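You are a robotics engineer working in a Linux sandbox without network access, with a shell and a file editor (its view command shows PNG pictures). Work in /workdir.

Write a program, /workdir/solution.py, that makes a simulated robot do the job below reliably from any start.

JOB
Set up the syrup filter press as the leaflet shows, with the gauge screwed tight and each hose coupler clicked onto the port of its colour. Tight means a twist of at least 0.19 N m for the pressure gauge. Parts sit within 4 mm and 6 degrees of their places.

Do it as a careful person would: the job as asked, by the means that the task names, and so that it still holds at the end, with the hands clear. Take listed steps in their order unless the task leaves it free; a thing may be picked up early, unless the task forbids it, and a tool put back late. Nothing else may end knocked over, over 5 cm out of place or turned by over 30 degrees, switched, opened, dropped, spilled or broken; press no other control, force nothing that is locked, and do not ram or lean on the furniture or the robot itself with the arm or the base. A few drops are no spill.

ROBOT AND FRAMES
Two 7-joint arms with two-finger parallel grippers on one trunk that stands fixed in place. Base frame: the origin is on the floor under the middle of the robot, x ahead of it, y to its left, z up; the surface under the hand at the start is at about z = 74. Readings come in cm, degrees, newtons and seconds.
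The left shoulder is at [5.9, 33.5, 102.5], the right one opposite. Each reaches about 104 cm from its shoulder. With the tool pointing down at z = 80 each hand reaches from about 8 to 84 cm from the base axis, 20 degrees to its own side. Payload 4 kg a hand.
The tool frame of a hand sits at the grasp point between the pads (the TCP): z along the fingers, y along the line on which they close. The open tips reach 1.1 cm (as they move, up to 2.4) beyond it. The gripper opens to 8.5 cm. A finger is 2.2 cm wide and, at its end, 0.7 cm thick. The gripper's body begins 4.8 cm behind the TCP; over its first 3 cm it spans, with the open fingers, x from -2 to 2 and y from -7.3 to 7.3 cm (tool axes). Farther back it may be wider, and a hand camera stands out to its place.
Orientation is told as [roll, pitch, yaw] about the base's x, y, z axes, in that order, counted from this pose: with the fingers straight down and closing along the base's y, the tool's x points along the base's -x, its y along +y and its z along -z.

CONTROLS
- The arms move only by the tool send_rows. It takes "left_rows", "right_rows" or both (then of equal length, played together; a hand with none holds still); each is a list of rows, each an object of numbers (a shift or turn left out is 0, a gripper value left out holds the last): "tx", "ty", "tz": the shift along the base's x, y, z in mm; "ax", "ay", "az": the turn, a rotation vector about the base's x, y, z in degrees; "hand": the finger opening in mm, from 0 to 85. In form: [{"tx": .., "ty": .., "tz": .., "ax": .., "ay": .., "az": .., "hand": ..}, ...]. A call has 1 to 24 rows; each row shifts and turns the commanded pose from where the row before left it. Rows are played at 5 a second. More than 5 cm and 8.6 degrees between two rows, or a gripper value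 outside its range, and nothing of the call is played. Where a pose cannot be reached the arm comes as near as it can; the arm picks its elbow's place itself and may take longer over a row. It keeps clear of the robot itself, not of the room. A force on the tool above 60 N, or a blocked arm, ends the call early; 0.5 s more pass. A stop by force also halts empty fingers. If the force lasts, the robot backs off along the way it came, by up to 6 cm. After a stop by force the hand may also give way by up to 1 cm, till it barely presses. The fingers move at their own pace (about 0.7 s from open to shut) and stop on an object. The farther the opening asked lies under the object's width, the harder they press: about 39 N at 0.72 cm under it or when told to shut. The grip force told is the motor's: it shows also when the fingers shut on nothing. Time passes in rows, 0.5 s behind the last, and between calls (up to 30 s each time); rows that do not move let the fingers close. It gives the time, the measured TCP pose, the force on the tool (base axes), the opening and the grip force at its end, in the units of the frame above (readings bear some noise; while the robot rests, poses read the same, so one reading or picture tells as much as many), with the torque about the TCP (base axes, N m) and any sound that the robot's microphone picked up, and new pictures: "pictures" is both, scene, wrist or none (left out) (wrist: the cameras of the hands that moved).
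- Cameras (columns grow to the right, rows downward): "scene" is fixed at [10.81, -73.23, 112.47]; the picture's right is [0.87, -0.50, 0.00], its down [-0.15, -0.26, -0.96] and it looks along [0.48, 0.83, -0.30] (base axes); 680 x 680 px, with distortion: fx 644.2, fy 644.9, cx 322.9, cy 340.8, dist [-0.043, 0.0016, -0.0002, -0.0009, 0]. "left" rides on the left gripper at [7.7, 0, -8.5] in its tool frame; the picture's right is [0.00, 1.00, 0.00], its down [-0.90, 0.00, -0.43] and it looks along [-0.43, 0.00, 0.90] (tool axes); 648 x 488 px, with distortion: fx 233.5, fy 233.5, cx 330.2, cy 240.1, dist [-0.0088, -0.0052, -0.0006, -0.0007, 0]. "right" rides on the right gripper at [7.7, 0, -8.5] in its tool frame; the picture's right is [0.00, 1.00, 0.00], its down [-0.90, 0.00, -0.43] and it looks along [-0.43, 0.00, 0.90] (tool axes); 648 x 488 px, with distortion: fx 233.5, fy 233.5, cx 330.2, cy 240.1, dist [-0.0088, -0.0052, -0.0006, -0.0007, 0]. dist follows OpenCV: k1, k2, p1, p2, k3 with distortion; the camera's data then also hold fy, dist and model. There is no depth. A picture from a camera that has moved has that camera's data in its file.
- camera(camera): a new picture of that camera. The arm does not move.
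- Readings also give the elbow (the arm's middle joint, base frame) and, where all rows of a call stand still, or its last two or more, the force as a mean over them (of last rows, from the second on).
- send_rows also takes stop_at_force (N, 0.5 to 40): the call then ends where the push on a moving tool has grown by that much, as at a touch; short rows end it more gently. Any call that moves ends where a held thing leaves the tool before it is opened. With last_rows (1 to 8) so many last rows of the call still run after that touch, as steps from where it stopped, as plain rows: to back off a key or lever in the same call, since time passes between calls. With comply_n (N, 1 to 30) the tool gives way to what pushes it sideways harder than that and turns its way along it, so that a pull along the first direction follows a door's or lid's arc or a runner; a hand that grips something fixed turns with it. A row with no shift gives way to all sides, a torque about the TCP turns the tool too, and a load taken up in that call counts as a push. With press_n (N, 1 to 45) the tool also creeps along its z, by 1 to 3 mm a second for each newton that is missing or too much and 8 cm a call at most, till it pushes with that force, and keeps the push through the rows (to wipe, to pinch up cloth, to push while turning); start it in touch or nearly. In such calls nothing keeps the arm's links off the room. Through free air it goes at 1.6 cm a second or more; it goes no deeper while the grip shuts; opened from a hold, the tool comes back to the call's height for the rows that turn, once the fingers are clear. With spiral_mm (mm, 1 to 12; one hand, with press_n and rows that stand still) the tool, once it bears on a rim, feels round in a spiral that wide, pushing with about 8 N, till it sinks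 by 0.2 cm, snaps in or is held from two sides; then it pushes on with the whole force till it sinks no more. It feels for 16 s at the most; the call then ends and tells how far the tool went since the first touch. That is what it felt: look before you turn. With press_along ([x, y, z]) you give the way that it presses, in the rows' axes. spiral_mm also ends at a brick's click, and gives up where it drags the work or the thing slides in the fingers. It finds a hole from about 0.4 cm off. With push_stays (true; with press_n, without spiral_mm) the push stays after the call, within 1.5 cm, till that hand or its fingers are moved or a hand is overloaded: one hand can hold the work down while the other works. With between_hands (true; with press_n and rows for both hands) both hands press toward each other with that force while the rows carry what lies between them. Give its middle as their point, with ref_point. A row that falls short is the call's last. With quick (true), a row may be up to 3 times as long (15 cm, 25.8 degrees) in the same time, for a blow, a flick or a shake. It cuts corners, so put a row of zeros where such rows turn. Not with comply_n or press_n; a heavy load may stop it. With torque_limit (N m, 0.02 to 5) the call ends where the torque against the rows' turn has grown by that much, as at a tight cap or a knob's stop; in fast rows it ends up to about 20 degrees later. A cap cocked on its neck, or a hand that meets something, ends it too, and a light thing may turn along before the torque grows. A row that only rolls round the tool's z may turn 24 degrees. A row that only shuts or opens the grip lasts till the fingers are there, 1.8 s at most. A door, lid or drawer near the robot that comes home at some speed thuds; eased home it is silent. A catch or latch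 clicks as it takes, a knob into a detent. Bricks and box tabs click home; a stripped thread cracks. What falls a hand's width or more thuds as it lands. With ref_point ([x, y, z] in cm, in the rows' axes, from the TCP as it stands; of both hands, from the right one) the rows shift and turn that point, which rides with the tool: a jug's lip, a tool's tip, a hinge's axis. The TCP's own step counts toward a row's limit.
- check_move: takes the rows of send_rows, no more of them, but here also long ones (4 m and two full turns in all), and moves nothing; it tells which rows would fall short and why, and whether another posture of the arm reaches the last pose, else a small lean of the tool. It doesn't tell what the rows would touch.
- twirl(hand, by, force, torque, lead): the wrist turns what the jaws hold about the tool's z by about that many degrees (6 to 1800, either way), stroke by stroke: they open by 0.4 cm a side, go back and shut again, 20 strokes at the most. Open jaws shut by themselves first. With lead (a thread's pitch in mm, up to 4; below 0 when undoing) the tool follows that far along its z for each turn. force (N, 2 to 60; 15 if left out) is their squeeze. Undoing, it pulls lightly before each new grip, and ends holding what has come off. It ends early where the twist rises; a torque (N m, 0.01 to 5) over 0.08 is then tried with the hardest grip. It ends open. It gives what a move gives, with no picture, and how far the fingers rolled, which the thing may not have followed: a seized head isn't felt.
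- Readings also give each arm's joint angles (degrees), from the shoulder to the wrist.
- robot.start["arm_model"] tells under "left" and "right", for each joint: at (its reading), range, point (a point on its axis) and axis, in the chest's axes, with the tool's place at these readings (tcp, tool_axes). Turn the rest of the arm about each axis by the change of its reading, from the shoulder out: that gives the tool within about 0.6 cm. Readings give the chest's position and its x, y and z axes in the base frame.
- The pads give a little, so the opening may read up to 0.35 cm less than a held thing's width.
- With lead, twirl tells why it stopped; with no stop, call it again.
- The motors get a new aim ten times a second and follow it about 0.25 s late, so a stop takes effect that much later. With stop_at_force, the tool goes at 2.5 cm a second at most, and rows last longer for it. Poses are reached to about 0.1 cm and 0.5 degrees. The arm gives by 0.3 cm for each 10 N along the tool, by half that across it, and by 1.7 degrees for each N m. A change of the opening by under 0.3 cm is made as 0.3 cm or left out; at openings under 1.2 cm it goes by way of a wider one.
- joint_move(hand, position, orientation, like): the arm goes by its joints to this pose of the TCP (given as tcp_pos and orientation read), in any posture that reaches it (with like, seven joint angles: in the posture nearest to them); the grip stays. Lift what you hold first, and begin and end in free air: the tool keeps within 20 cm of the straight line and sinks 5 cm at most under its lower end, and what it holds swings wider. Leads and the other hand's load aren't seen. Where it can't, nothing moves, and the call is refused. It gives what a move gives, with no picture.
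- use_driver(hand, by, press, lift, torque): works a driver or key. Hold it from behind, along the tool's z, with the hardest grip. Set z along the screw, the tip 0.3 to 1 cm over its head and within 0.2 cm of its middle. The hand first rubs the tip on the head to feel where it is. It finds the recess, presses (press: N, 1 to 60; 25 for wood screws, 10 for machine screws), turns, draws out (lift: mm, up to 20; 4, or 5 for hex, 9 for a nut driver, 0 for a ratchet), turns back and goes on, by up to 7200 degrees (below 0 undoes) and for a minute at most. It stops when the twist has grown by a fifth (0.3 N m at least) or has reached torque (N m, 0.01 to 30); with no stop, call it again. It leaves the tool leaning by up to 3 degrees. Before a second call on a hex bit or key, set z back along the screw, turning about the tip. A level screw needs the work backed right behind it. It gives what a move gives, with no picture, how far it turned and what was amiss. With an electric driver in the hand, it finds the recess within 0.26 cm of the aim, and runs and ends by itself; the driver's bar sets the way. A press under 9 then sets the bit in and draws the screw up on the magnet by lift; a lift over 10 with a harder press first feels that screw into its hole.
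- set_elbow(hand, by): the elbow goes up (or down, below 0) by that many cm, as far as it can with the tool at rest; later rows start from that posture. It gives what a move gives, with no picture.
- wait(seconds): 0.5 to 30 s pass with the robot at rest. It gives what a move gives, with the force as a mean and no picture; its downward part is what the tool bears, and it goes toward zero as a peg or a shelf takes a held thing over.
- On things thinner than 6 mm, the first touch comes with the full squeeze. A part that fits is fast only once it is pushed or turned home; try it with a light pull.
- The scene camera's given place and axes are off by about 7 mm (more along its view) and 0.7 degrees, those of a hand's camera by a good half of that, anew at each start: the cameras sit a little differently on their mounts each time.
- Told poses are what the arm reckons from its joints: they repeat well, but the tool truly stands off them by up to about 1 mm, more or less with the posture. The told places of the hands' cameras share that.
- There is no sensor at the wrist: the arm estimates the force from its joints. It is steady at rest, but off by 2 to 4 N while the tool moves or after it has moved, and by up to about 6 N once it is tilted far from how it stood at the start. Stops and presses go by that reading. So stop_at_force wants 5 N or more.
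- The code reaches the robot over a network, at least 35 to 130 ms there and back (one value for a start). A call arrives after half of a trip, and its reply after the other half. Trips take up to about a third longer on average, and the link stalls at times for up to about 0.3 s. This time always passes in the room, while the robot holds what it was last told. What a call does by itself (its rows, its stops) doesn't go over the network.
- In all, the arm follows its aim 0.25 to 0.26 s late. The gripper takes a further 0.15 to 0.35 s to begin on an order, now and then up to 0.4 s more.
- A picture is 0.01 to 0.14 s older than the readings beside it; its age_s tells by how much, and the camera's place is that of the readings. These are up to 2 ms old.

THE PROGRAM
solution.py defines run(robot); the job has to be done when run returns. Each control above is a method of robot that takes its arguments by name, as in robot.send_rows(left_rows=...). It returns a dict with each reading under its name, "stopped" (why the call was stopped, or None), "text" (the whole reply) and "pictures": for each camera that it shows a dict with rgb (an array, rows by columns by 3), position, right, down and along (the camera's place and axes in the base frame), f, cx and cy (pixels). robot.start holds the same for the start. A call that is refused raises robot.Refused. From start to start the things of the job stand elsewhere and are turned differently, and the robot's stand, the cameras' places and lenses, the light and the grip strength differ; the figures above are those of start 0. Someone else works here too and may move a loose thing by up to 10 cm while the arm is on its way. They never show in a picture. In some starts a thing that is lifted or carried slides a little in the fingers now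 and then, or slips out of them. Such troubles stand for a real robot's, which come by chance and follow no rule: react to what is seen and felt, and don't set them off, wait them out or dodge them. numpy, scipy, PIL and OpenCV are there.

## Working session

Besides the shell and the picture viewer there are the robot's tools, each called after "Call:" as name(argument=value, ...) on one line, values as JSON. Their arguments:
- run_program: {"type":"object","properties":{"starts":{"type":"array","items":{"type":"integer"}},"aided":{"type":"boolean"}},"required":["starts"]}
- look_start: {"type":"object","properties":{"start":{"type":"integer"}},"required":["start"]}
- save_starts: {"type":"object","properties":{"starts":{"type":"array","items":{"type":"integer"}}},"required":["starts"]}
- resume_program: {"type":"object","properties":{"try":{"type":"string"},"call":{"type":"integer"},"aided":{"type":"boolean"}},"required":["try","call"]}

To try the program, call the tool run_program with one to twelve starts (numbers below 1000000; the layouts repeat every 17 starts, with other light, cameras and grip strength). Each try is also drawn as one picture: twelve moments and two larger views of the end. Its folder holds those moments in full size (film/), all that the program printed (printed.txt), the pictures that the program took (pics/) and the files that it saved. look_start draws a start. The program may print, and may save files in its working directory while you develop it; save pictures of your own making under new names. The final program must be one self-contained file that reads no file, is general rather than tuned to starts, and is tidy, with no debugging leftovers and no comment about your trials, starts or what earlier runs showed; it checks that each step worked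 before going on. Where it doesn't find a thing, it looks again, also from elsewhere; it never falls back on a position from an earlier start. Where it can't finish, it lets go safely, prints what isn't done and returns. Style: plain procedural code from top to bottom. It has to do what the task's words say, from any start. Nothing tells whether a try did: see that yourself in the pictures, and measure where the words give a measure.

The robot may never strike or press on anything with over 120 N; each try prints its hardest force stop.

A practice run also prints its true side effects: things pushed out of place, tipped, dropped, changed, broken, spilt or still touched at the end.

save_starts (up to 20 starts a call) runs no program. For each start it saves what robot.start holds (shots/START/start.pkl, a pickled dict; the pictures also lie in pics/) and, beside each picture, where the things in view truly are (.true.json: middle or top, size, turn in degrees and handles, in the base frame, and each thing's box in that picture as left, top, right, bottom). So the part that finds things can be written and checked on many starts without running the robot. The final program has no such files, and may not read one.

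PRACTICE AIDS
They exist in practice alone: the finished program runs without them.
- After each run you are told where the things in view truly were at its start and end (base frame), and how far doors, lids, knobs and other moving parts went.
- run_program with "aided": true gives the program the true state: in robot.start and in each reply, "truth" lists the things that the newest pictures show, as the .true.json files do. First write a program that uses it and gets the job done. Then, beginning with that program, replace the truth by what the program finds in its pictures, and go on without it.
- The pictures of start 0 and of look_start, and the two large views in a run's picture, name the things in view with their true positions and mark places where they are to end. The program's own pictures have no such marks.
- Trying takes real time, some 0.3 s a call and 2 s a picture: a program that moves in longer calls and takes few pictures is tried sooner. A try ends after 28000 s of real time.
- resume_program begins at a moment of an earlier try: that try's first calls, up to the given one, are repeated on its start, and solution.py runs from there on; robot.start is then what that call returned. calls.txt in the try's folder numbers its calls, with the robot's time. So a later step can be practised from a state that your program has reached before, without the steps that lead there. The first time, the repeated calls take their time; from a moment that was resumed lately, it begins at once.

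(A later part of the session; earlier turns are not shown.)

Call:
run_program(starts=[96,97,98,99,100,101,102,103,104,106,107,108], aided=false)

```text
start 96: the program ran to its end; ended at 385 s after 177 calls; force stops 0; side effects: none; picture: runs/028_start96/film.png
truly, at the start (base frame, cm): filter press stand middle [40.7, 5.5, 87.5], turned -97.0 degrees; filter frame middle [45.4, 39.5, 80.6], turned -100.0 degrees; waffle plate middle [41.2, -22.2, 81.3], turned -91.0 degrees; filter frame middle [44.5, 34.6, 80.6], turned -100.0 degrees; waffle plate middle [41.2, -27.2, 81.3], turned -91.0 degrees; filter frame middle [43.6, 29.6, 80.6], turned -100.0 degrees; waffle plate middle [41.1, -32.2, 81.3], turned -91.0 degrees; filter frame middle [42.8, 24.7, 80.6], turned -100.0 degrees; end plate middle [46.2, 44.4, 81.3], turned -100.0 degrees; closing wedge middle [41.0, -37.2, 82.0], turned -91.0 degrees; pressure gauge middle [25.9, 11.0, 75.5], turned 57.0 degrees; hose coupler middle [48.5, -15.4, 75.1], turned 111.0 degrees; hose coupler middle [26.2, -22.3, 75.1], turned 39.0 degrees; press leaflet middle [61.6, 2.6, 95.3], turned -91.0 degrees; slotted holder middle [41.1, -29.7, 76.5], turned -91.0 degrees; slotted holder middle [44.5, 34.6, 76.5], turned -100.0 degrees
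truly, at the end (base frame, cm): filter press stand middle [40.7, 5.5, 87.5], turned -97.0 degrees; filter frame middle [45.4, 39.5, 80.6], turned -100.0 degrees; waffle plate middle [45.2, -9.0, 81.2], turned -92.0 degrees; filter frame middle [44.5, 34.6, 80.6], turned -100.0 degrees; waffle plate middle [41.2, -27.2, 81.3], turned -91.0 degrees; filter frame middle [43.6, 29.6, 80.6], turned -100.0 degrees; waffle plate middle [41.1, -32.2, 81.3], turned -91.0 degrees; filter frame middle [41.3, 10.1, 81.8], turned 83.0 degrees; end plate middle [46.2, 44.4, 81.3], turned -100.0 degrees; closing wedge middle [41.0, -37.2, 82.0], turned -91.0 degrees; pressure gauge middle [25.9, 11.0, 75.5], turned 57.0 degrees; hose coupler middle [48.5, -15.4, 75.1], turned 111.0 degrees; hose coupler middle [26.2, -22.3, 75.1], turned 39.0 degrees; slotted holder middle [41.1, -29.7, 76.5], turned -91.0 degrees; slotted holder middle [44.5, 34.6, 76.5], turned -100.0 degrees

start 97: the program ran to its end; ended at 1105 s after 533 calls; force stops 0; side effects: none; picture: runs/028_start97/film.png
truly, at the start (base frame, cm): filter press stand middle [67.9, 0.5, 87.5], turned -87.0 degrees; filter frame middle [69.2, 40.2, 80.6], turned -67.0 degrees; waffle plate middle [66.3, -23.5, 81.3], turned -66.0 degrees; filter frame middle [71.2, 35.6, 80.6], turned -67.0 degrees; waffle plate middle [68.3, -28.1, 81.3], turned -66.0 degrees; filter frame middle [73.2, 31.0, 80.6], turned -67.0 degrees; waffle plate middle [70.3, -32.7, 81.3], turned -66.0 degrees; filter frame middle [75.1, 26.4, 80.6], turned -67.0 degrees; end plate middle [67.3, 44.8, 81.3], turned -67.0 degrees; closing wedge middle [72.3, -37.2, 82.0], turned -66.0 degrees; pressure gauge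 middle [55.9, 19.5, 75.5], turned 122.0 degrees; hose coupler middle [80.8, -17.2, 75.1], turned 86.0 degrees; hose coupler middle [55.0, -2.5, 75.1], turned -44.0 degrees; slotted holder middle [69.3, -30.4, 76.5], turned -66.0 degrees
truly, at the end (base frame, cm): filter press stand middle [67.9, 0.5, 87.5], turned -87.0 degrees; filter frame middle [68.2, -4.4, 81.8], turned -87.0 degrees; waffle plate middle [67.8, 3.6, 82.5], turned -87.0 degrees; filter frame middle [68.0, -1.2, 81.8], turned -87.0 degrees; waffle plate middle [67.9, 0.4, 82.5], turned 93.0 degrees; filter frame middle [67.8, 2.0, 81.8], turned -87.0 degrees; waffle plate middle [68.1, -2.8, 82.5], turned 93.0 degrees; filter frame middle [67.6, 5.2, 81.8], turned -87.0 degrees; end plate middle [68.3, -6.2, 82.5], turned -87.0 degrees; closing wedge middle [68.4, -8.2, 83.2], turned 93.0 degrees; pressure gauge middle [67.3, 10.8, 101.8], turned -116.0 degrees; hose coupler middle [62.1, 10.5, 87.7], turned -127.0 degrees; hose coupler middle [72.5, 11.1, 87.7], turned 83.0 degrees

start 98: the program ran to its end; ended at 752 s after 348 calls; force stops 0; side effects: none; picture: runs/028_start98/film.png
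truly, at the start (base frame, cm): filter press stand middle [48.4, 7.5, 87.5], turned 90.0 degrees; filter frame middle [54.7, 41.5, 80.6], turned -119.0 degrees; waffle plate middle [43.4, -13.1, 81.3], turned -90.0 degrees; filter frame middle [52.3, 37.2, 80.6], turned -119.0 degrees; waffle plate middle [43.4, -18.1, 81.3], turned -90.0 degrees; filter frame middle [49.9, 32.8, 80.6], turned -119.0 degrees; waffle plate middle [43.4, -23.1, 81.3], turned -90.0 degrees; filter frame middle [47.5, 28.4, 80.6], turned -119.0 degrees; end plate middle [57.1, 45.9, 81.3], turned -119.0 degrees; closing wedge middle [43.4, -28.1, 82.0], turned -90.0 degrees; pressure gauge middle [35.3, 14.9, 75.5], turned 74.0 degrees; hose coupler middle [50.3, -39.6, 75.1], turned 148.0 degrees; hose coupler middle [31.7, -28.4, 75.1], turned -124.0 degrees; press leaflet middle [73.6, 6.5, 95.3], turned -92.0 degrees; slotted holder middle [43.4, -20.6, 76.5], turned -90.0 degrees; slotted holder middle [52.3, 37.2, 76.5], turned -119.0 degrees
truly, at the end (base frame, cm): filter press stand middle [48.4, 7.5, 87.5], turned 90.0 degrees; filter frame middle [48.5, 12.4, 81.8], turned -90.0 degrees; waffle plate middle [48.3, 4.4, 82.5], turned -90.0 degrees; filter frame middle [48.5, 9.2, 81.8], turned -90.0 degrees; waffle plate middle [48.4, 7.6, 82.5], turned -90.0 degrees; filter frame middle [48.5, 6.0, 81.8], turned -90.0 degrees; waffle plate middle [48.5, 10.8, 82.5], turned -90.0 degrees; filter frame middle [48.4, 2.8, 81.8], turned -90.0 degrees; end plate middle [48.5, 14.2, 82.5], turned -90.0 degrees; closing wedge middle [48.5, 16.2, 83.2], turned -90.0 degrees; pressure gauge middle [48.4, -2.8, 101.8], turned 108.0 degrees; hose coupler middle [53.6, -2.8,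 87.7], turned 59.0 degrees; hose coupler middle [43.2, -2.8, 87.7], turned -152.0 degrees; slotted holder middle [43.4, -20.6, 76.5], turned -90.0 degrees; slotted holder middle [52.3, 37.2, 76.5], turned -119.0 degrees

start 99: the program ran to its end; ended at 808 s after 371 calls; force stops 0; side effects: none; picture: runs/028_start99/film.png
truly, at the start (base frame, cm): filter press stand middle [51.0, 7.3, 87.5], turned -93.0 degrees; filter frame middle [43.1, 41.6, 80.6], turned -61.0 degrees; waffle plate middle [49.0, -19.1, 81.3], turned -93.0 degrees; filter frame middle [45.5, 37.3, 80.6], turned -61.0 degrees; waffle plate middle [48.8, -24.1, 81.3], turned -93.0 degrees; filter frame middle [47.9, 32.9, 80.6], turned -61.0 degrees; waffle plate middle [48.6, -29.1, 81.3], turned -93.0 degrees; filter frame middle [50.3, 28.5, 80.6], turned -61.0 degrees; end plate middle [40.7, 46.0, 81.3], turned -61.0 degrees; closing wedge middle [48.3, -34.1, 82.0], turned -93.0 degrees; pressure gauge middle [37.6, 11.6, 75.5], turned 47.0 degrees; hose coupler middle [50.9, -10.6, 75.1], turned -24.0 degrees; hose coupler middle [38.3, -1.8, 75.1], turned 74.0 degrees; slotted holder middle [48.7, -26.6, 76.5], turned -93.0 degrees; press leaflet middle [73.4, 1.7, 95.3], turned -89.0 degrees; slotted holder middle [45.5, 37.3, 76.5], turned -61.0 degrees
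truly, at the end (base frame, cm): filter press stand middle [51.0, 7.3, 87.5], turned -93.0 degrees; filter frame middle [50.9, 2.4, 81.8], turned -93.0 degrees; waffle plate middle [51.3, 10.4, 82.5], turned -93.0 degrees; filter frame middle [51.0, 5.6, 81.8], turned -93.0 degrees; waffle plate middle [51.1, 7.1, 82.5], turned -93.0 degrees; filter frame middle [51.2, 8.8, 81.8], turned -93.0 degrees; waffle plate middle [51.0, 4.0, 82.5], turned -93.0 degrees; filter frame middle [51.3, 12.0, 81.8], turned 87.0 degrees; end plate middle [50.8, 0.6, 82.5], turned -93.0 degrees; closing wedge middle [50.6, -1.5, 83.2], turned -93.0 degrees; pressure gauge middle [51.5, 17.6, 101.8], turned 112.0 degrees; hose coupler middle [46.3, 17.8, 87.7], turned -114.0 degrees; hose coupler middle [56.7, 17.3, 87.7], turned -102.0 degrees; slotted holder middle [45.5, 37.3, 76.5], turned -61.0 degrees

start 100: the program ran to its end; ended at 877 s after 416 calls; force stops 0; side effects: none; picture: runs/028_start100/film.png
truly, at the start (base frame, cm): filter press stand middle [47.3, -3.9, 87.5], turned 85.0 degrees; filter frame middle [50.2, 35.6, 80.6], turned -96.0 degrees; waffle plate middle [46.8, -25.9, 81.3], turned -72.0 degrees; filter frame middle [49.7, 30.6, 80.6], turned -96.0 degrees; waffle plate middle [48.4, -30.6, 81.3], turned -72.0 degrees; filter frame middle [49.1, 25.7, 80.6], turned -96.0 degrees; waffle plate middle [50.0, -35.4, 81.3], turned -72.0 degrees; filter frame middle [48.6, 20.7, 80.6], turned -96.0 degrees; end plate middle [50.7, 40.6, 81.3], turned -96.0 degrees; closing wedge middle [51.6, -40.1, 82.0], turned -72.0 degrees; pressure gauge middle [31.3, 23.1, 75.5], turned 21.0 degrees; hose coupler middle [46.6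, -52.7, 75.1], turned 163.0 degrees; hose coupler middle [30.7, 2.2, 75.1], turned 176.0 degrees; slotted holder middle [49.2, -33.0, 76.5], turned -72.0 degrees; press leaflet middle [67.8, -4.7, 95.3], turned -90.0 degrees; slotted holder middle [49.7, 30.6, 76.5], turned -96.0 degrees
truly, at the end (base frame, cm): filter press stand middle [47.3, -3.9, 87.5], turned 85.0 degrees; filter frame middle [47.7, 1.0, 81.8], turned -95.0 degrees; waffle plate middle [47.0, -7.0, 82.5], turned -95.0 degrees; filter frame middle [47.4, -2.2, 81.8], turned -95.0 degrees; waffle plate middle [47.3, -3.8, 82.5], turned -95.0 degrees; filter frame middle [47.2, -5.4, 81.8], turned -95.0 degrees; waffle plate middle [47.5, -0.6, 82.5], turned -95.0 degrees; filter frame middle [46.9, -8.6, 81.8], turned -95.0 degrees; end plate middle [47.9, 2.8, 82.5], turned -94.0 degrees; closing wedge middle [48.0, 4.9, 83.2], turned -95.0 degrees; pressure gauge middle [46.4, -14.2, 101.8], turned -77.0 degrees; hose coupler middle [51.6, -14.6, 87.7], turned 60.0 degrees; hose coupler middle [41.2, -13.7, 87.7], turned 116.0 degrees; slotted holder middle [49.2, -33.0, 76.5], turned -72.0 degrees

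start 101: the program ran to its end; ended at 819 s after 382 calls; force stops 0; side effects: none; picture: runs/028_start101/film.png
truly, at the start (base frame, cm): filter press stand middle [49.0, 45.7, 87.5], turned -87.0 degrees; filter frame middle [56.3, 85.8, 80.6], turned -106.0 degrees; waffle plate middle [48.8, 20.3, 81.3], turned -112.0 degrees; filter frame middle [54.9, 81.0, 80.6], turned -106.0 degrees; waffle plate middle [46.9, 15.6, 81.3], turned -112.0 degrees; filter frame middle [53.6, 76.2, 80.6], turned -106.0 degrees; waffle plate middle [45.1, 11.0, 81.3], turned -112.0 degrees; filter frame middle [52.2, 71.4, 80.6], turned -106.0 degrees; end plate middle [57.7, 90.6, 81.3], turned -106.0 degrees; closing wedge middle [43.2, 6.3, 82.0], turned -112.0 degrees; pressure gauge middle [35.4, 40.2, 75.5], turned 42.0 degrees; hose coupler middle [39.7, 28.6, 75.1], turned 9.0 degrees; hose coupler middle [57.7, 26.8, 75.1], turned -113.0 degrees; slotted holder middle [46.0, 13.3, 76.5], turned -112.0 degrees; press leaflet middle [70.3, 46.2, 95.3], turned -92.0 degrees; slotted holder middle [54.9, 81.0, 76.5], turned -106.0 degrees
truly, at the end (base frame, cm): filter press stand middle [49.0, 45.7, 87.5], turned -87.0 degrees; filter frame middle [49.2, 40.8, 81.8], turned -87.0 degrees; waffle plate middle [48.9, 48.8, 82.5], turned -87.0 degrees; filter frame middle [49.1, 44.0, 81.8], turned -87.0 degrees; waffle plate middle [49.0, 45.6, 82.5], turned -87.0 degrees; filter frame middle [49.0, 47.2, 81.8], turned -87.0 degrees; waffle plate middle [49.2, 42.4, 82.5], turned -87.0 degrees; filter frame middle [48.8, 50.4, 81.8], turned -87.0 degrees; end plate middle [49.3, 39.0, 82.5], turned 93.0 degrees; closing wedge middle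 [49.4, 37.0, 83.2], turned -87.0 degrees; pressure gauge middle [48.5, 56.0, 101.8], turned 135.0 degrees; hose coupler middle [43.3, 55.7, 87.7], turned 123.0 degrees; hose coupler middle [53.7, 56.2, 87.7], turned 98.0 degrees; slotted holder middle [54.9, 81.0, 76.5], turned -106.0 degrees

start 102: the program ran to its end; ended at 1044 s after 383 calls; force stops 0; side effects: none; picture: runs/028_start102/film.png
truly, at the start (base frame, cm): filter press stand middle [54.9, 4.0, 87.5], turned -85.0 degrees; filter frame middle [48.2, 39.8, 80.6], turned -62.0 degrees; waffle plate middle [56.5, -16.6, 81.3], turned -82.0 degrees; filter frame middle [50.6, 35.4, 80.6], turned -62.0 degrees; waffle plate middle [57.2, -21.6, 81.3], turned -82.0 degrees; filter frame middle [52.9, 30.9, 80.6], turned -62.0 degrees; waffle plate middle [57.9, -26.5, 81.3], turned -82.0 degrees; filter frame middle [55.3, 26.5, 80.6], turned -62.0 degrees; end plate middle [45.8, 44.2, 81.3], turned -62.0 degrees; closing wedge middle [58.7, -31.5, 82.0], turned -82.0 degrees; pressure gauge middle [40.0, 14.1, 75.5], turned -29.0 degrees; hose coupler middle [39.5, 0.8, 75.1], turned 104.0 degrees; hose coupler middle [45.7, -26.5, 75.1], turned -92.0 degrees; slotted holder middle [57.6, -24.0, 76.5], turned -82.0 degrees; press leaflet middle [74.6, 5.9, 95.3], turned -87.0 degrees; slotted holder middle [50.6, 35.4, 76.5], turned -62.0 degrees
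truly, at the end (base frame, cm): filter press stand middle [54.9, 4.0, 87.5], turned -85.0 degrees; filter frame middle [55.3, -1.0, 81.8], turned -85.0 degrees; waffle plate middle [54.7, 7.0, 82.5], turned -85.0 degrees; filter frame middle [55.1, 2.2, 81.8], turned -85.0 degrees; waffle plate middle [55.0, 3.8, 82.5], turned -85.0 degrees; filter frame middle [54.8, 5.4, 81.8], turned -85.0 degrees; waffle plate middle [55.3, 0.6, 82.5], turned -85.0 degrees; filter frame middle [54.5, 8.6, 81.8], turned -85.0 degrees; end plate middle [55.5, -2.8, 82.5], turned -85.0 degrees; closing wedge middle [55.8, -4.8, 83.2], turned -85.0 degrees; pressure gauge middle [40.0, 14.1, 75.5], turned -29.0 degrees; hose coupler middle [48.8, 13.7, 87.7], turned 155.0 degrees; hose coupler middle [57.2, -11.3, 75.1], turned -113.0 degrees; slotted holder middle [50.6, 35.4, 76.5], turned -62.0 degrees

start 103: the program ran to its end; ended at 797 s after 357 calls; force stops 0; side effects: none; picture: runs/028_start103/film.png
truly, at the start (base frame, cm): filter press stand middle [48.1, 4.2, 87.5], turned -80.0 degrees; filter frame middle [57.5, 42.3, 80.6], turned -115.0 degrees; waffle plate middle [54.3, -18.3, 81.3], turned -86.0 degrees; filter frame middle [55.4, 37.8, 80.6], turned -115.0 degrees; waffle plate middle [54.6, -23.3, 81.3], turned -86.0 degrees; filter frame middle [53.3, 33.3, 80.6], turned -115.0 degrees; waffle plate middle [54.9, -28.3, 81.3], turned -86.0 degrees; filter frame middle [51.1, 28.8, 80.6], turned -115.0 degrees; end plate middle [59.7, 46.8, 81.3], turned -115.0 degrees; closing wedge middle [55.3, -33.3, 82.0], turned -86.0 degrees; pressure gauge middle [39.2, 36.7, 75.5], turned -151.0 degrees; hose coupler middle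 [41.4, -17.0, 75.1], turned -180.0 degrees; hose coupler middle [38.0, -21.6, 75.1], turned 16.0 degrees; slotted holder middle [54.8, -25.8, 76.5], turned -86.0 degrees; press leaflet middle [73.1, 4.5, 95.3], turned -88.0 degrees; slotted holder middle [55.4, 37.8, 76.5], turned -115.0 degrees
truly, at the end (base frame, cm): filter press stand middle [48.1, 4.2, 87.5], turned -80.0 degrees; filter frame middle [49.0, -0.7, 81.8], turned -79.0 degrees; waffle plate middle [47.6, 7.2, 82.5], turned -79.0 degrees; filter frame middle [48.5, 2.4, 81.8], turned -79.0 degrees; waffle plate middle [48.2, 4.0, 82.5], turned -79.0 degrees; filter frame middle [47.9, 5.6, 81.8], turned -79.0 degrees; waffle plate middle [48.7, 0.9, 82.5], turned -79.0 degrees; filter frame middle [47.2, 8.8, 81.8], turned -80.0 degrees; end plate middle [49.3, -2.5, 82.5], turned 101.0 degrees; closing wedge middle [49.7, -4.5, 83.2], turned -80.0 degrees; pressure gauge middle [46.2, 14.3, 101.8], turned -80.0 degrees; hose coupler middle [41.1, 13.4, 87.7], turned -124.0 degrees; hose coupler middle [51.3, 15.2, 87.7], turned 71.0 degrees; slotted holder middle [54.8, -25.8, 76.5], turned -86.0 degrees

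start 104: the program ran to its end; ended at 724 s after 340 calls; force stops 0; side effects: none; picture: runs/028_start104/film.png
truly, at the start (base frame, cm): filter press stand middle [51.3, 1.8, 87.5], turned -90.0 degrees; filter frame middle [48.9, 39.7, 80.6], turned -103.0 degrees; waffle plate middle [50.6, -21.3, 81.3], turned -119.0 degrees; filter frame middle [47.8, 34.9, 80.6], turned -103.0 degrees; waffle plate middle [48.2, -25.7, 81.3], turned -119.0 degrees; filter frame middle [46.6, 30.0, 80.6], turned -103.0 degrees; waffle plate middle [45.8, -30.0, 81.3], turned -119.0 degrees; filter frame middle [45.5, 25.1, 80.6], turned -103.0 degrees; end plate middle [50.0, 44.6, 81.3], turned -103.0 degrees; closing wedge middle [43.4, -34.4, 82.0], turned -119.0 degrees; pressure gauge middle [38.4, 14.4, 75.5], turned -153.0 degrees; hose coupler middle [40.5, -45.2, 75.1], turned -74.0 degrees; hose coupler middle [34.1, -22.0, 75.1], turned -26.0 degrees; press leaflet middle [72.0, -4.3, 95.3], turned -97.0 degrees; slotted holder middle [47.0, -27.8, 76.5], turned -119.0 degrees; slotted holder middle [47.8, 34.9, 76.5], turned -103.0 degrees
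truly, at the end (base frame, cm): filter press stand middle [51.3, 1.8, 87.5], turned -90.0 degrees; filter frame middle [51.3, -3.1, 81.8], turned -90.0 degrees; waffle plate middle [51.3, 4.9, 82.5], turned -90.0 degrees; filter frame middle [51.4, 0.1, 81.8], turned -90.0 degrees; waffle plate middle [51.3, 1.7, 82.5], turned -90.0 degrees; filter frame middle [51.3, 3.3, 81.8], turned -90.0 degrees; waffle plate middle [51.4, -1.5, 82.5], turned -90.0 degrees; filter frame middle [51.3, 6.5, 81.8], turned -90.0 degrees; end plate middle [51.3, -4.9, 82.5], turned -90.0 degrees; closing wedge middle [51.3, -6.9, 83.2], turned -90.0 degrees; pressure gauge middle [51.2, 12.1, 101.8], turned -105.0 degrees; hose coupler middle [46.0, 12.0, 87.7], turned 150.0 degrees; hose coupler middle [56.4, 12.1, 87.7], turned 75.0 degrees; slotted holder middle [47.8, 34.9, 76.5], turned -103.0 degrees; slotted holder middle [47.0, -27.8, 76.5], turned -119.0 degrees

start 106: the program ran to its end; ended at 847 s after 413 calls; force stops 0; side effects: none; picture: runs/028_start106/film.png
truly, at the start (base frame, cm): filter press stand middle [67.6, 4.9, 87.5], turned 112.0 degrees; filter frame middle [76.3, 42.9, 80.6], turned -95.0 degrees; waffle plate middle [72.7, -20.7, 81.3], turned -95.0 degrees; filter frame middle [76.0, 37.9, 80.6], turned -95.0 degrees; waffle plate middle [72.3, -25.7, 81.3], turned -95.0 degrees; filter frame middle [75.6, 32.9, 80.6], turned -95.0 degrees; waffle plate middle [71.8, -30.7, 81.3], turned -95.0 degrees; filter frame middle [75.2, 27.9, 80.6], turned -95.0 degrees; end plate middle [76.7, 47.8, 81.3], turned -95.0 degrees; closing wedge middle [71.4, -35.6, 82.0], turned -95.0 degrees; pressure gauge middle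 [63.2, 36.7, 75.5], turned -105.0 degrees; hose coupler middle [56.4, -36.9, 75.1], turned -94.0 degrees; hose coupler middle [57.8, -21.8, 75.1], turned 133.0 degrees; slotted holder middle [72.1, -28.2, 76.5], turned -95.0 degrees
truly, at the end (base frame, cm): filter press stand middle [67.5, 4.9, 87.5], turned 112.0 degrees; filter frame middle [65.7, 9.5, 81.8], turned 113.0 degrees; waffle plate middle [68.7, 2.1, 82.5], turned -68.0 degrees; filter frame middle [66.9, 6.5, 81.8], turned 112.0 degrees; waffle plate middle [67.4, 5.0, 82.5], turned -68.0 degrees; filter frame middle [68.2, 3.6, 81.8], turned -68.0 degrees; waffle plate middle [66.3, 8.0, 82.5], turned -67.0 degrees; filter frame middle [69.4, 0.6, 81.8], turned -68.0 degrees; end plate middle [65.0, 11.2, 82.5], turned 112.0 degrees; closing wedge middle [64.2, 13.0, 83.2], turned -68.0 degrees; pressure gauge middle [71.5, -4.6, 101.8], turned 102.0 degrees; hose coupler middle [76.3, -2.6, 87.7], turned -98.0 degrees; hose coupler middle [66.7, -6.6, 87.7], turned -82.0 degrees

start 107: the program ran to its end; ended at 984 s after 451 calls; force stops 0; side effects: none; picture: runs/028_start107/film.png
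truly, at the start (base frame, cm): filter press stand middle [44.5, -6.6, 87.5], turned -93.0 degrees; filter frame middle [53.1, 29.4, 80.6], turned -114.0 degrees; waffle plate middle [49.6, -35.0, 81.3], turned -119.0 degrees; filter frame middle [51.0, 24.8, 80.6], turned -114.0 degrees; waffle plate middle [47.1, -39.3, 81.3], turned -119.0 degrees; filter frame middle [49.0, 20.2, 80.6], turned -114.0 degrees; waffle plate middle [44.7, -43.7, 81.3], turned -119.0 degrees; filter frame middle [47.0, 15.6, 80.6], turned -114.0 degrees; end plate middle [55.1, 33.9, 81.3], turned -114.0 degrees; closing wedge middle [42.3, -48.1, 82.0], turned -119.0 degrees; pressure gauge middle [31.6, -4.0, 75.5], turned 140.0 degrees; hose coupler middle [28.6, -19.8, 75.1], turned 180.0 degrees; hose coupler middle [51.6, -23.0, 75.1], turned 175.0 degrees; slotted holder middle [45.9, -41.5, 76.5], turned -119.0 degrees; press leaflet middle [65.1, -8.7, 95.3], turned -93.0 degrees; slotted holder middle [51.0, 24.8, 76.5], turned -114.0 degrees
truly, at the end (base frame, cm): filter press stand middle [44.5, -6.6, 87.5], turned -93.0 degrees; filter frame middle [44.2, -11.5, 81.8], turned -93.0 degrees; waffle plate middle [44.7, -3.5, 82.5], turned -93.0 degrees; filter frame middle [44.4, -8.3, 81.8], turned -93.0 degrees; waffle plate middle [44.5, -6.7, 82.5], turned -93.0 degrees; filter frame middle [44.6, -5.1, 81.8], turned -93.0 degrees; waffle plate middle [44.4, -9.9, 82.5], turned -93.0 degrees; filter frame middle [44.7, -1.9, 81.8], turned -93.0 degrees; end plate middle [44.1, -13.3, 82.5], turned -93.0 degrees; closing wedge middle [44.0, -15.3, 83.2], turned -93.0 degrees; pressure gauge middle [45.0, 3.7, 101.8], turned 77.0 degrees; hose coupler middle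 [39.9, 4.0, 87.7], turned 76.0 degrees; hose coupler middle [50.2, 3.4, 87.7], turned -72.0 degrees; slotted holder middle [45.9, -41.5, 76.5], turned -119.0 degrees; slotted holder middle [51.0, 24.8, 76.5], turned -114.0 degrees

start 108: the program ran to its end; ended at 846 s after 373 calls; force stops 0; side effects: none; picture: runs/028_start108/film.png
truly, at the start (base frame, cm): filter press stand middle [46.8, 4.5, 87.5], turned -88.0 degrees; filter frame middle [50.7, 40.4, 80.6], turned -120.0 degrees; waffle plate middle [51.0, -24.5, 81.3], turned -69.0 degrees; filter frame middle [48.2, 36.1, 80.6], turned -120.0 degrees; waffle plate middle [52.8, -29.2, 81.3], turned -69.0 degrees; filter frame middle [45.7, 31.8, 80.6], turned -120.0 degrees; waffle plate middle [54.5, -33.8, 81.3], turned -69.0 degrees; filter frame middle [43.1, 27.5, 80.6], turned -120.0 degrees; end plate middle [53.3, 44.7, 81.3], turned -120.0 degrees; closing wedge middle [56.3, -38.5, 82.0], turned -69.0 degrees; pressure gauge middle [37.5, -13.5, 75.5], turned 112.0 degrees; hose coupler middle [56.0, -15.5, 75.1], turned 97.0 degrees; hose coupler middle [39.8, -20.6, 75.1], turned 102.0 degrees; press leaflet middle [69.2, 2.0, 95.3], turned -93.0 degrees; slotted holder middle [48.2, 36.1, 76.5], turned -120.0 degrees; slotted holder middle [53.6, -31.5, 76.5], turned -69.0 degrees
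truly, at the end (base frame, cm): filter press stand middle [46.8, 4.6, 87.5], turned -88.0 degrees; filter frame middle [47.0, -0.4, 81.8], turned 92.0 degrees; waffle plate middle [46.8, 7.6, 82.5], turned -88.0 degrees; filter frame middle [46.9, 2.8, 81.8], turned -88.0 degrees; waffle plate middle [46.9, 4.4, 82.5], turned -88.0 degrees; filter frame middle [46.8, 6.0, 81.8], turned -88.0 degrees; waffle plate middle [47.0, 1.2, 82.5], turned -88.0 degrees; filter frame middle [46.6, 9.2, 81.8], turned -88.0 degrees; end plate middle [47.1, -2.2, 82.5], turned 92.0 degrees; closing wedge middle [47.2, -4.2, 83.2], turned -88.0 degrees; pressure gauge middle [46.4, 14.8, 101.8], turned -155.0 degrees; hose coupler middle [41.2, 14.6, 87.7], turned 102.0 degrees; hose coupler middle [51.6, 15.0, 87.7], turned 77.0 degrees; slotted holder middle [48.2, 36.1, 76.5], turned -120.0 degrees
```

```bash
cd /workdir && cat pr seg; for s in 96 102; do echo "== $s"; ./pr 028_start$s 'AGAIN|MOVED|Not done|is set up|NOTE|left the tool|short|thud|cpu' 220; done
```

```text
#!/bin/bash
# pr run [grep-pattern]
sed 's/ q \[[^]]*\]//; s/; the commanded pose.*//; s/ (\(left\|right\) hand)//' /workdir/runs/$1/printed.txt | grep -E "${2:-.}" | cut -c1-${3:-230}
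#!/bin/bash
# seg run from to [width]
./pr $1 . 400 | sed 's/ T \[[^]]*\]//; s/send_ //; s/stop_at_force/saf/; s/ the force on the tool changed.*/ force/; s/  */ /g' | awk -v a=$2 -v b=$3 '/^ #[0-9]/{n=substr($1,2)+0} n>=a && n<=b' | cut -c1-${4:-170}
== 96
   #47 106.4 send_ l  [38.26, -6.29, 101.65] [-0.1, -0.2, 85.5] F [-0.1, -1.6, -0.7] T [0.34, 0.16, 0.16] w 0.0 heard: thud stopped in row 14: the held thing left the tool
Not done: waffle, frame, waffle, frame, waffle, frame, end plate, wedge, red coupler, green coupler, gauge
cpu 108 wall 449
== 102
   #273 562.2 send_ r  [61.62, -9.34, 96.02] [-43.7, -7.9, 173.5] F [1.0, -1.5, 1.3] T [0.13, 0.22, 0.03] w 0.0 heard: thud stopped in row 8: the held thing left the tool
AGAIN green coupler
AGAIN green coupler
AGAIN green coupler
AGAIN green coupler
AGAIN green coupler
AGAIN green coupler
AGAIN green coupler
AGAIN green coupler
AGAIN green coupler
AGAIN green coupler
AGAIN green coupler
Not done: green coupler, gauge
cpu 440 wall 1371
```

```bash
cd /workdir && cat src/f_steps.py
```

```text
# ---------------------------------------------------------------- close looks

def is_seen(part, views):
    """Whether close views show a part as its pose says."""
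    if part.kind in COUPLERS:
        return (edge_share(part, views)[0] > 0.25 and colour_share(part, views)[0] > 0.6
                and spill(part, views)[0] < (0.15 if part.pose[2, 3] < S.table + 5 else 1))
    return edge_share(part, views)[0] > (0.38 if part.kind in THICK else 0.47 if lean(part.pose) < 10 else 0.25)


def track(part, view):
    """Fits a resting part to a close view; tells whether it is about where it was expected.

    A view from low down tells little about how far off the part is, so that stays as it was known.
    """
    pivot = part.pose[:3, 3]
    poses = [turned(part.pose, yaw * UP, pivot) for yaw in span(12 if part.kind in COUPLERS else 3, 3)]
    best_pose(part, [view], poses, level_shifts(0.7, 0.1), 1.0, evidence if part.kind == "gauge" else likeness)
    refine([part], [view], (0.3, 0.3, 0, 0, 0, 3), (3, 2, 1.5))
    part.seen = is_seen(part, [view])
    report('track', [part], [view])  # DEV
    ray = unit(pivot - view.told[:3, 3])
    ahead = unit(ray * (1, 1, 0))
    part.pose = shifted(part.pose, ahead * (ahead @ (pivot - part.pose[:3, 3])) * ramp(-ray[2], 0.8, 0.35))
    return part.seen


def track_stand(view):
    """Fits the stand to a view, and takes along what is on it; tells whether it is known where it is."""
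    all_in_place([view])
    before, (_, *riders) = S.stand.pose, with_riders(S.stand)
    refine([S.stand], [view], (0.15, 0.15, 0, 0, 0, 0.7), (5, 3, 2, 1.5))
    for part in riders:
        part.pose = S.stand.pose @ inv(before) @ part.pose
    report('stand', [S.stand], [view])  # DEV
    return S.stand.seen


def track_held(hand, part, view):
    """Finds how a part sits between the pads: as it was taken, unless it has clearly slid down or even swung."""
    def fit(swings, shifts):
        poses = [turned(taken, angle * pads[:3, 1], pads[:3, 3]) for angle in swings]
        best_pose(part, [view], poses, shifts @ pads[:3, :3].T, 1.0, evidence)
        refine([part], [view], (0.1, 0.1, 0.1, 0.7, 1.5, 0.7), (4, 3, 2), pads)
        return Record(pose=part.pose, score=max(evidence(part, [view])[0], 0), share=edge_share(part, [view])[0])

    taken, pads = part.pose, tool_pose(hand) @ frame((0, 0, 1.2))
    when_lifted = part.source @ inv(taken) @ pads
    downs = unit(np.array([when_lifted[2, :3], pads[2, :3]]) * (-1, 0, -1))
    best, slid = fit([0], NO_SHIFT), fit([0], np.vstack([downs * length for length in np.arange(0.3, 1.7, 0.1)]))
    if slid.score > 1.1 * best.score + 6:
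        best = slid
    if best.share < (0.5 if part.kind in THICK else 0.28):
        swung = fit(span(36, 4), level_shifts(3, 0.15)[:, [0, 2, 1]])
        print('NOTE swung?', best.score, best.share, swung.score, swung.share)  # DEV
        if swung.score > 1.3 * best.score + 6 and swung.share > best.share + 0.12:
            best = swung
    part.pose = best.pose
    print('held moved', *[pads[:3, :3].T @ v for v in difference(taken, part.pose)])  # DEV
    report('held', [part], [view])  # DEV


# ---------------------------------------------------------------- taking and bringing

PRESS_GIVE = 0.05  # how far a press leaves the commanded pose under the tool at least, for each newton
MOST_SLIDE = 1.6  # how much lower than thought a part may hang in the fingers


def is_loaded(hand):
    return opening_of(hand) > 0.6 and S.reply[hand + "_grip_force"] > 8


def holding(hand):
    return is_loaded(hand) and not S.events & {SLIPPED, BUMPED}


def height_over(hand, tool):
    return tool_pose(hand)[2, 3] - tool[2, 3]


def carry(hand, part, tools, step=0.6, **options):
    """Moves a part as long as it is held; tells whether it got to the last pose."""
    if not holding(hand):
        return False
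    held = inv(tool_pose(hand)) @ part.pose
    arrived = move(hand, tools, step, **options)
    part.pose = tool_pose(hand) @ held
    return arrived and holding(hand)


def rise_to(hand, pose):
    """Takes the open hand up in two goes, since a press leaves the commanded pose uncertain."""
    for _ in range(2):
        move(hand, [pose], 0.6)
        S.aim[hand] = tool_pose(hand)


def let_go(hand, rise=0.0):
    if is_loaded(hand):
        set_fingers(hand, min(opening_of(hand) + OPEN_BY - 0.2, 8.5))
    if rise:
        rise_to(hand, shifted(S.aim[hand], rise * UP))
    move(hand, [backed(S.aim[hand], APPROACH)], 1.0)


def grasp(part, goals, grips=None):
    """Closes a hand on a part by a grip that suits one of the goals; returns the hand, or None."""
    part.seen = False
    for plan in islice(plans(part, goals, grips=grips), 6):
        hand, grip = plan.hand, plan.grip
        print('PLAN', part.kind, describe(plan))  # DEV
        park(OTHER[hand], part.pose[:3, 3])
        if BUMPED in S.events or reach_for(hand, backed(part.pose @ plan.tool, APPROACH), grip.opening):
            break
    else:
        return None
    view = look(hand)
    if BUMPED in S.events or not all([all_in_place([view]), track(part, view)]):
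        return None
    tool, part.source, part.seen = part.pose @ plan.tool, part.pose, False
    move(hand, [backed(tool, APPROACH - 1), tool], 0.5, stop_at_force=10)
    if norm(difference(tool, tool_pose(hand))[0]) < 0.3:
        set_fingers(hand, 0)
        if abs(opening_of(hand) - grip.width) < 0.45:
            part.pose = tool @ inv(plan.tool @ inv(grip.tool) @ grip.held)
            return hand
    part.snags += 1
    if S.reply[hand + "_grip_force"] > 1.5:
        set_fingers(hand, max(grip.opening, opening_of(hand) + 0.5))
    move(hand, [backed(tool, APPROACH)], 1.0)
    return None


def pick_up(part, goals, grips=None):
    """Grasps and lifts a part, by feel if it has fallen and may be caught; returns the hand, or None."""
    hand = grasp(part, goals, grips)
    if hand:
        carry(hand, part, [shifted(S.aim[hand], LIFT * UP)], 1.0, **{"stop_at_force": 15} if part.fell else {})
    return hand if hand and holding(hand) else None


def bring_over(hand, part, make_goals):
    """Carries a part over a goal and lines it up by sight; returns the tool's way in, or None."""
    for attempt in range(5):
        for tools in deliveries(hand, part, make_goals(part)):
            shift, turn = difference(tool_pose(hand), tools[0])
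            if attempt and norm(shift) < 0.8 and norm(turn) < 4:
                return tools
            if travel(hand, tools[0], load=part) or not holding(hand):
                break
        else:
            break
        if not holding(hand):
            break
        view = look(hand)
        track_held(hand, part, view)
        if not track_stand(view):
            break
    return None


def insert(hand, part, make_goals, enter):
    """Brings a held part to a goal and sets it in by a given means, in up to three goes."""
    for _ in range(3):
        tools = bring_over(hand, part, make_goals) if holding(hand) else None
        if tools is None:
            break
        if enter(hand, part, tools):
            return holding(hand)
        carry(hand, part, [shifted(S.aim[hand], -height_over(hand, tools[0]) * UP)])
    return False


def touch_down(hand, part, tools):
    """Lowers a part till it rests; tells whether it does so at about the goal's height."""
    resting = tools[-1] @ inv(tool_pose(hand)) @ part.pose
    carry(hand, part, [tools[0], shifted(tools[-1], -MOST_SLIDE * UP)], 0.25, stop_at_force=6)
    if height_over(hand, tools[-1]) > MOST_SLIDE:
        return False
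    part.pose = resting
    return True


def set_down(hand, part, goals):
    """Lays a held part down at one of some goals; tells whether that worked."""
    if not insert(hand, part, lambda _: goals, touch_down):
        return False
    let_go(hand)
    return True


def empty_hand(hand, part):
    """Puts a part that is still held back, else on a free spot, else on whatever lies below."""
    on_table = [pose for spot in free_spots(part, 3) for pose in resting_poses(part.kind, spot)]
    for poses in ([part.source], on_table):
        S.events.clear()
        if not is_loaded(hand) or set_down(hand, part, [rest_goal(part, pose) for pose in poses]):
            return
    move(hand, [shifted(S.aim[hand], (S.table - S.aim[hand][2, 3]) * UP)], 0.5, stop_at_force=6)
    let_go(hand)


def push_down(hand, force, poses=(), **options):
    """Presses down with a force, standing still or going through some poses, and eases off again."""
    rows = rows_through(S.aim[hand], poses) or 8 * [{}]
    if call("send_rows", **{hand + "_rows": rows}, press_n=force, press_along=[0, 0, -1], **options)["stopped"]:
        S.aim[hand] = tool_pose(hand)
    else:
        aim = [S.aim[hand], *poses][-1]
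        reached = shifted(aim, height_over(hand, aim) * UP)
        S.aim[hand] = shifted(reached, -PRESS_GIVE * force * UP)
        move(hand, [reached])


def lay_over(part):
    """Moves a part to where it can be gripped well, unless it lies so; tells whether it had to."""
    enough, direct = DIRECT + 2 * (part.kind in THICK), cheapest(part, goals_for(part), 20)
    if direct < enough:
        return False
    goals = layovers(part, enough - 0.2)
    grips = [*grips_on(part.kind), *(rim_grips(part.kind) if part.kind in THICK else ())]
    if not any(plans(part, goals, grips=grips)):
        grips += pinches(part)
    plan = next(plans(part, goals, grips=grips), None)
    if plan is None or plan.goal.cost > direct + 1.5:
        return False
    hand = pick_up(part, goals, grips)
    if hand:
        set_down(hand, part, goals)
    return True


# ---------------------------------------------------------------- plates

def plate_offsets(plate):
    """How far the next plate is from its place: along the rails, across or up, and in degrees."""
    x, y, z = apply(in_stand(plate), (0, 0, TALL[plate.kind] / 2)) - (0, 0, PLATE_SEAT + TALL[plate.kind] / 2)
    yaw = wrap(2 * heading(in_stand(plate)[:3, 0])) / 2
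    return abs(x - stack_place(len(S.stack))), np.hypot(y, z), np.hypot(yaw, lean(plate.pose))


def is_hanging(plate):
    along, across, angle = plate_offsets(plate)
    return along < TAIL_FACE - HEAD_FACE and across < 1 and angle < 12


def is_home(plate):
    along, across, angle = plate_offsets(plate)
    return np.hypot(along, across) < 0.3 and angle < 4


def track_hanging(plate, view):
    """Fits a plate that has been let go on the rails."""
    ears = frame((0, 0, EAR_LOW))
    settled = shifted(plate.pose, (S.stand.pose[2, 3] + RAIL_TOP - (plate.pose @ ears)[2, 3]) * UP)
    upright = frame((settled @ ears)[:3, 3], heading(settled[:3, 0])) @ inv(ears)
    best_pose(plate, [view], [settled, upright], level_shifts(0.4, 0.1), 1.0)
    refine([plate], [view], (0.3, 0.3, 0.1, 2, 2, 2), (3, 2, 1.5), plate.pose @ ears)
    plate.seen = is_seen(plate, [view])


def lower_plate(hand, plate, tools):
    """Lowers a plate till its ears are just over the rails, then takes it along them."""
    if carry(hand, plate, [tools[0], shifted(tools[1], MOST_SLIDE * UP)], stop_at_force=8):
        carry(hand, plate, tools[1:2], 0.3, stop_at_force=8)
    early = height_over(hand, tools[1])
    if early > MOST_SLIDE:
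        return False
    if S.reply["stopped"]:
        slid = (early + 0.35) * UP
        plate.pose, tools = shifted(plate.pose, -slid), shifted(tools, slid)
    carry(hand, plate, tools[1:], 0.3, stop_at_force=8)
    return True


def slide_home(hand, plate):
    """Takes a plate that hangs on the rails along them to the stack."""
    way = goals_for(plate)[0].way[1:] @ frame(yaw=0 if in_stand(plate)[0, 0] > 0 else 180)
    carry(hand, plate, [shifted(S.aim[hand], 0.25 * UP), *way[1:] @ inv(plate.pose) @ tool_pose(hand)],
          0.3, stop_at_force=8)


def hang_plate(plate):
    """One go at hanging a plate against the stack, and a look at how it hangs."""
    home, hand = goals_for(plate)[:1], None
    if is_home(plate):
        pass
    elif is_hanging(plate) and cheapest(plate, home, 20) < 20:
        hand = grasp(plate, home)
        if hand:
            slide_home(hand, plate)
    elif not lay_over(plate):
        hand = pick_up(plate, goals_for(plate))
        hand = hand if hand and insert(hand, plate, goals_for, lower_plate) else None
    if hand:
        let_go(hand)
        view = look(hand)
        track_stand(view)
        track_hanging(plate, view)
        report('placed', [plate], [view])  # DEV
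    plate.done = plate.seen and is_home(plate)


# ---------------------------------------------------------------- couplers

def click_on(hand, coupler, tools):
    """Sets a coupler over its port; tells whether it sits on the port, clicked or not."""
    if carry(hand, coupler, [tools[0], shifted(tools[-1], -0.9 * UP)], 0.2, stop_at_force=6) or not holding(hand):
        return False
    held = inv(tool_pose(hand)) @ coupler.pose
    if height_over(hand, tools[-1]) > 0.75:
        push_down(hand, 15, spiral_mm=5)
    coupler.pose = tool_pose(hand) @ held
    return CLICKED in S.events or -0.55 < height_over(hand, tools[-1]) < 0.75


def grip_barb(hand, coupler):
    """Shifts the grip from a standing coupler's body to its barb, where the fingers bear on its collar."""
    collar = gather([Record(pose=port_pose(coupler.kind, PORT_SEAT + 0.15), solids=coupler.solids[:2])])
    tools = np.array([shifted(S.aim[hand], rise * UP) for rise in np.arange(1.0, 6, 0.1)])
    clear = room_for(collar, tools, skin(finger_solids(BARB_WIDTH), 0.3)) > 0.1
    set_fingers(hand, 2 * COUPLER_RADIUS + OPEN_BY)
    rise_to(hand, tools[clear.argmax()])
    set_fingers(hand, 0)
    return abs(opening_of(hand) - BARB_WIDTH) < 0.6


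def press_home(hand, coupler):
    """Presses a coupler that sits on its port harder and harder; tells whether it has clicked."""
    seated = S.aim[hand][2, 3]
    for force in (20, 28):
        if CLICKED not in S.events and S.aim[hand][2, 3] > seated - 0.3:
            push_down(hand, force)
    if CLICKED not in S.events and grip_barb(hand, coupler):
        for force in (36, 45, 45):
            if CLICKED not in S.events:
                push_down(hand, force)
    return CLICKED in S.events


def fit_coupler(coupler):
    """One go at clicking a coupler onto its port."""
    hand = None if lay_over(coupler) else pick_up(coupler, goals_for(coupler))
    if hand and insert(hand, coupler, goals_for, click_on):
        coupler.done = press_home(hand, coupler)
        coupler.pose = seat_of(coupler)
        let_go(hand, 1.5)


# ---------------------------------------------------------------- gauge

THREAD_PITCH, TIGHT = 0.15, 0.19


def pipe_turn(tool, angle):
    """A tool pose, turned about the pipe and lowered or raised as the thread leads."""
    return shifted(turned(tool, angle * UP, on_stand(PORT_X, 0, 0)[:3, 3]), THREAD_PITCH * angle / 360 * UP)


def stroke_angles(hand, gauge, tool):
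    """The angles, in tightening order, through which the hand is free to turn about the pipe."""
    ends = []
    for side in (1, -1):
        angles = side * np.arange(6, 85, 6)
        tools = np.array([pipe_turn(tool, angle) for angle in angles])
        free = (strain(hand, tools) < 0.9) & (clearance(hand, tools, GAUGE_WIDTH + OPEN_BY, surroundings(gauge)) > 0.3)
        ends.append(side * max(30, 6 * np.cumprod(free).sum()))
    return np.linspace(*ends, int(np.ceil((ends[0] - ends[1]) / 7.5)) + 1)


def start_thread(hand, gauge, tools):
    """Sets the gauge on the pipe, turns it under a light push, and tells by a pull whether it has caught."""
    angles = stroke_angles(hand, gauge, tools[-1])
    carry(hand, gauge, [pipe_turn(tools[0], angle) for angle in np.linspace(0, angles[0], 12)])
    seated = pipe_turn(tools[-1], angles[0])
    missed = carry(hand, gauge, [shifted(seated, -0.4 * UP)], 0.15, stop_at_force=6)
    held = inv(tool_pose(hand)) @ gauge.pose
    if missed or not holding(hand) or height_over(hand, seated) > 0.8 + MOST_SLIDE:
        return False
    if gauge.misses:
        push_down(hand, 9, spiral_mm=5)
    push_down(hand, 6, [pipe_turn(S.aim[hand], angle - angles[0]) for angle in angles[1:]])
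    gauge.pose, turned_in = tool_pose(hand) @ held, S.aim[hand]
    if carry(hand, gauge, [shifted(turned_in, 0.8 * UP)], 0.08, stop_at_force=7):
        gauge.misses += 1
        return False
    carry(hand, gauge, [turned_in])
    gauge.stroke = [pipe_turn(shifted(turned_in, -0.15 * UP), angle - angles[-1]) for angle in angles]
    return True


def release_twist(hand):
    """Opens the fingers and tells the twist that they bore."""
    twist = S.reply[hand + "_wrist_torque"][2]
    set_fingers(hand, GAUGE_WIDTH + 1.0)
    return twist - S.reply[hand + "_wrist_torque"][2]


def screw_in(hand, stroke):
    """Turns the gauge stroke by stroke till it has twice in a row borne well over the twist that is asked."""
    borne = [0, release_twist(hand)]
    for _ in range(int(2500 / (7.5 * len(stroke))) + 6):
        here = np.argmin([norm(difference(S.aim[hand], tool)[1]) for tool in stroke])
        move(hand, stroke[here::-1])
        take_up_drift(hand)
        set_fingers(hand, 0)
        if abs(opening_of(hand) - GAUGE_WIDTH) > 0.45:
            return False
        if borne[-1] > 1.5 * TIGHT or not move(hand, stroke[1:], torque_limit=0.6):
            move(hand, [pipe_turn(S.aim[hand], -angle) for angle in range(1, 11)])
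        borne.append(release_twist(hand))
        print('twist', round(borne[-1], 2))  # DEV
        if borne[-2] > 1.5 * TIGHT and borne[-1] > 2 * TIGHT:
            return True
    return False


def fit_gauge(gauge):
    """One go at screwing the gauge onto its pipe, or at going on with that."""
    if gauge.threaded and norm(difference(gauge.pose, seat_of(gauge))[0]) < 0.8:
        hand = grasp(gauge, goals_for(gauge))
        if hand:
            gauge.stroke = [pipe_turn(S.aim[hand], angle) for angle in stroke_angles(hand, gauge, S.aim[hand])]
    else:
        hand = None if lay_over(gauge) else pick_up(gauge, goals_for(gauge))
        gauge.threaded = bool(hand) and insert(hand, gauge, goals_for, start_thread)
    if hand and gauge.threaded:
        gauge.done = screw_in(hand, gauge.stroke)
        gauge.pose = seat_of(gauge)
        let_go(hand)


# ---------------------------------------------------------------- the job

GOES = 12


def note_installed(part):
    if part.kind in THICK:
        for earlier, pushed in zip(S.stack, pushed_stack(along_rails(part) - THICK[part.kind] / 2)):
            earlier.pose = pushed.pose
    (S.stack if part.kind in THICK else S.fitted).append(part)


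def install(kind):
    """Has goes at one step of the leaflet till it is seen, heard or felt to have worked; tells whether it has."""
    step = hang_plate if kind in THICK else fit_coupler if kind in COUPLERS else fit_gauge
    part = min([t for t in others(*S.stack) if t.kind == kind], key=lambda t: norm(in_stand(t)[:3, 3]),
               default=thing(kind, S.stand.pose))
    for go in range(GOES):
        if not (part.seen and S.stand.seen or find(part)):
            return False
        if go: print('AGAIN', kind)  # DEV
        S.events.clear()
        step(part)
        part.fell |= SLIPPED in S.events
        for hand in filter(is_loaded, HANDS):
            empty_hand(hand, part)
        if part.done:
            note_installed(part)
            return True
    return False


def run(robot):
    begin(robot)
    to_do = [*STACK, *FITTINGS]
    if survey():
        while to_do and install(to_do[0]):
            del to_do[0]
        for hand in HANDS:
            park(hand)
    print("Not done: " + ", ".join(to_do) if to_do else "The press is set up.")
```

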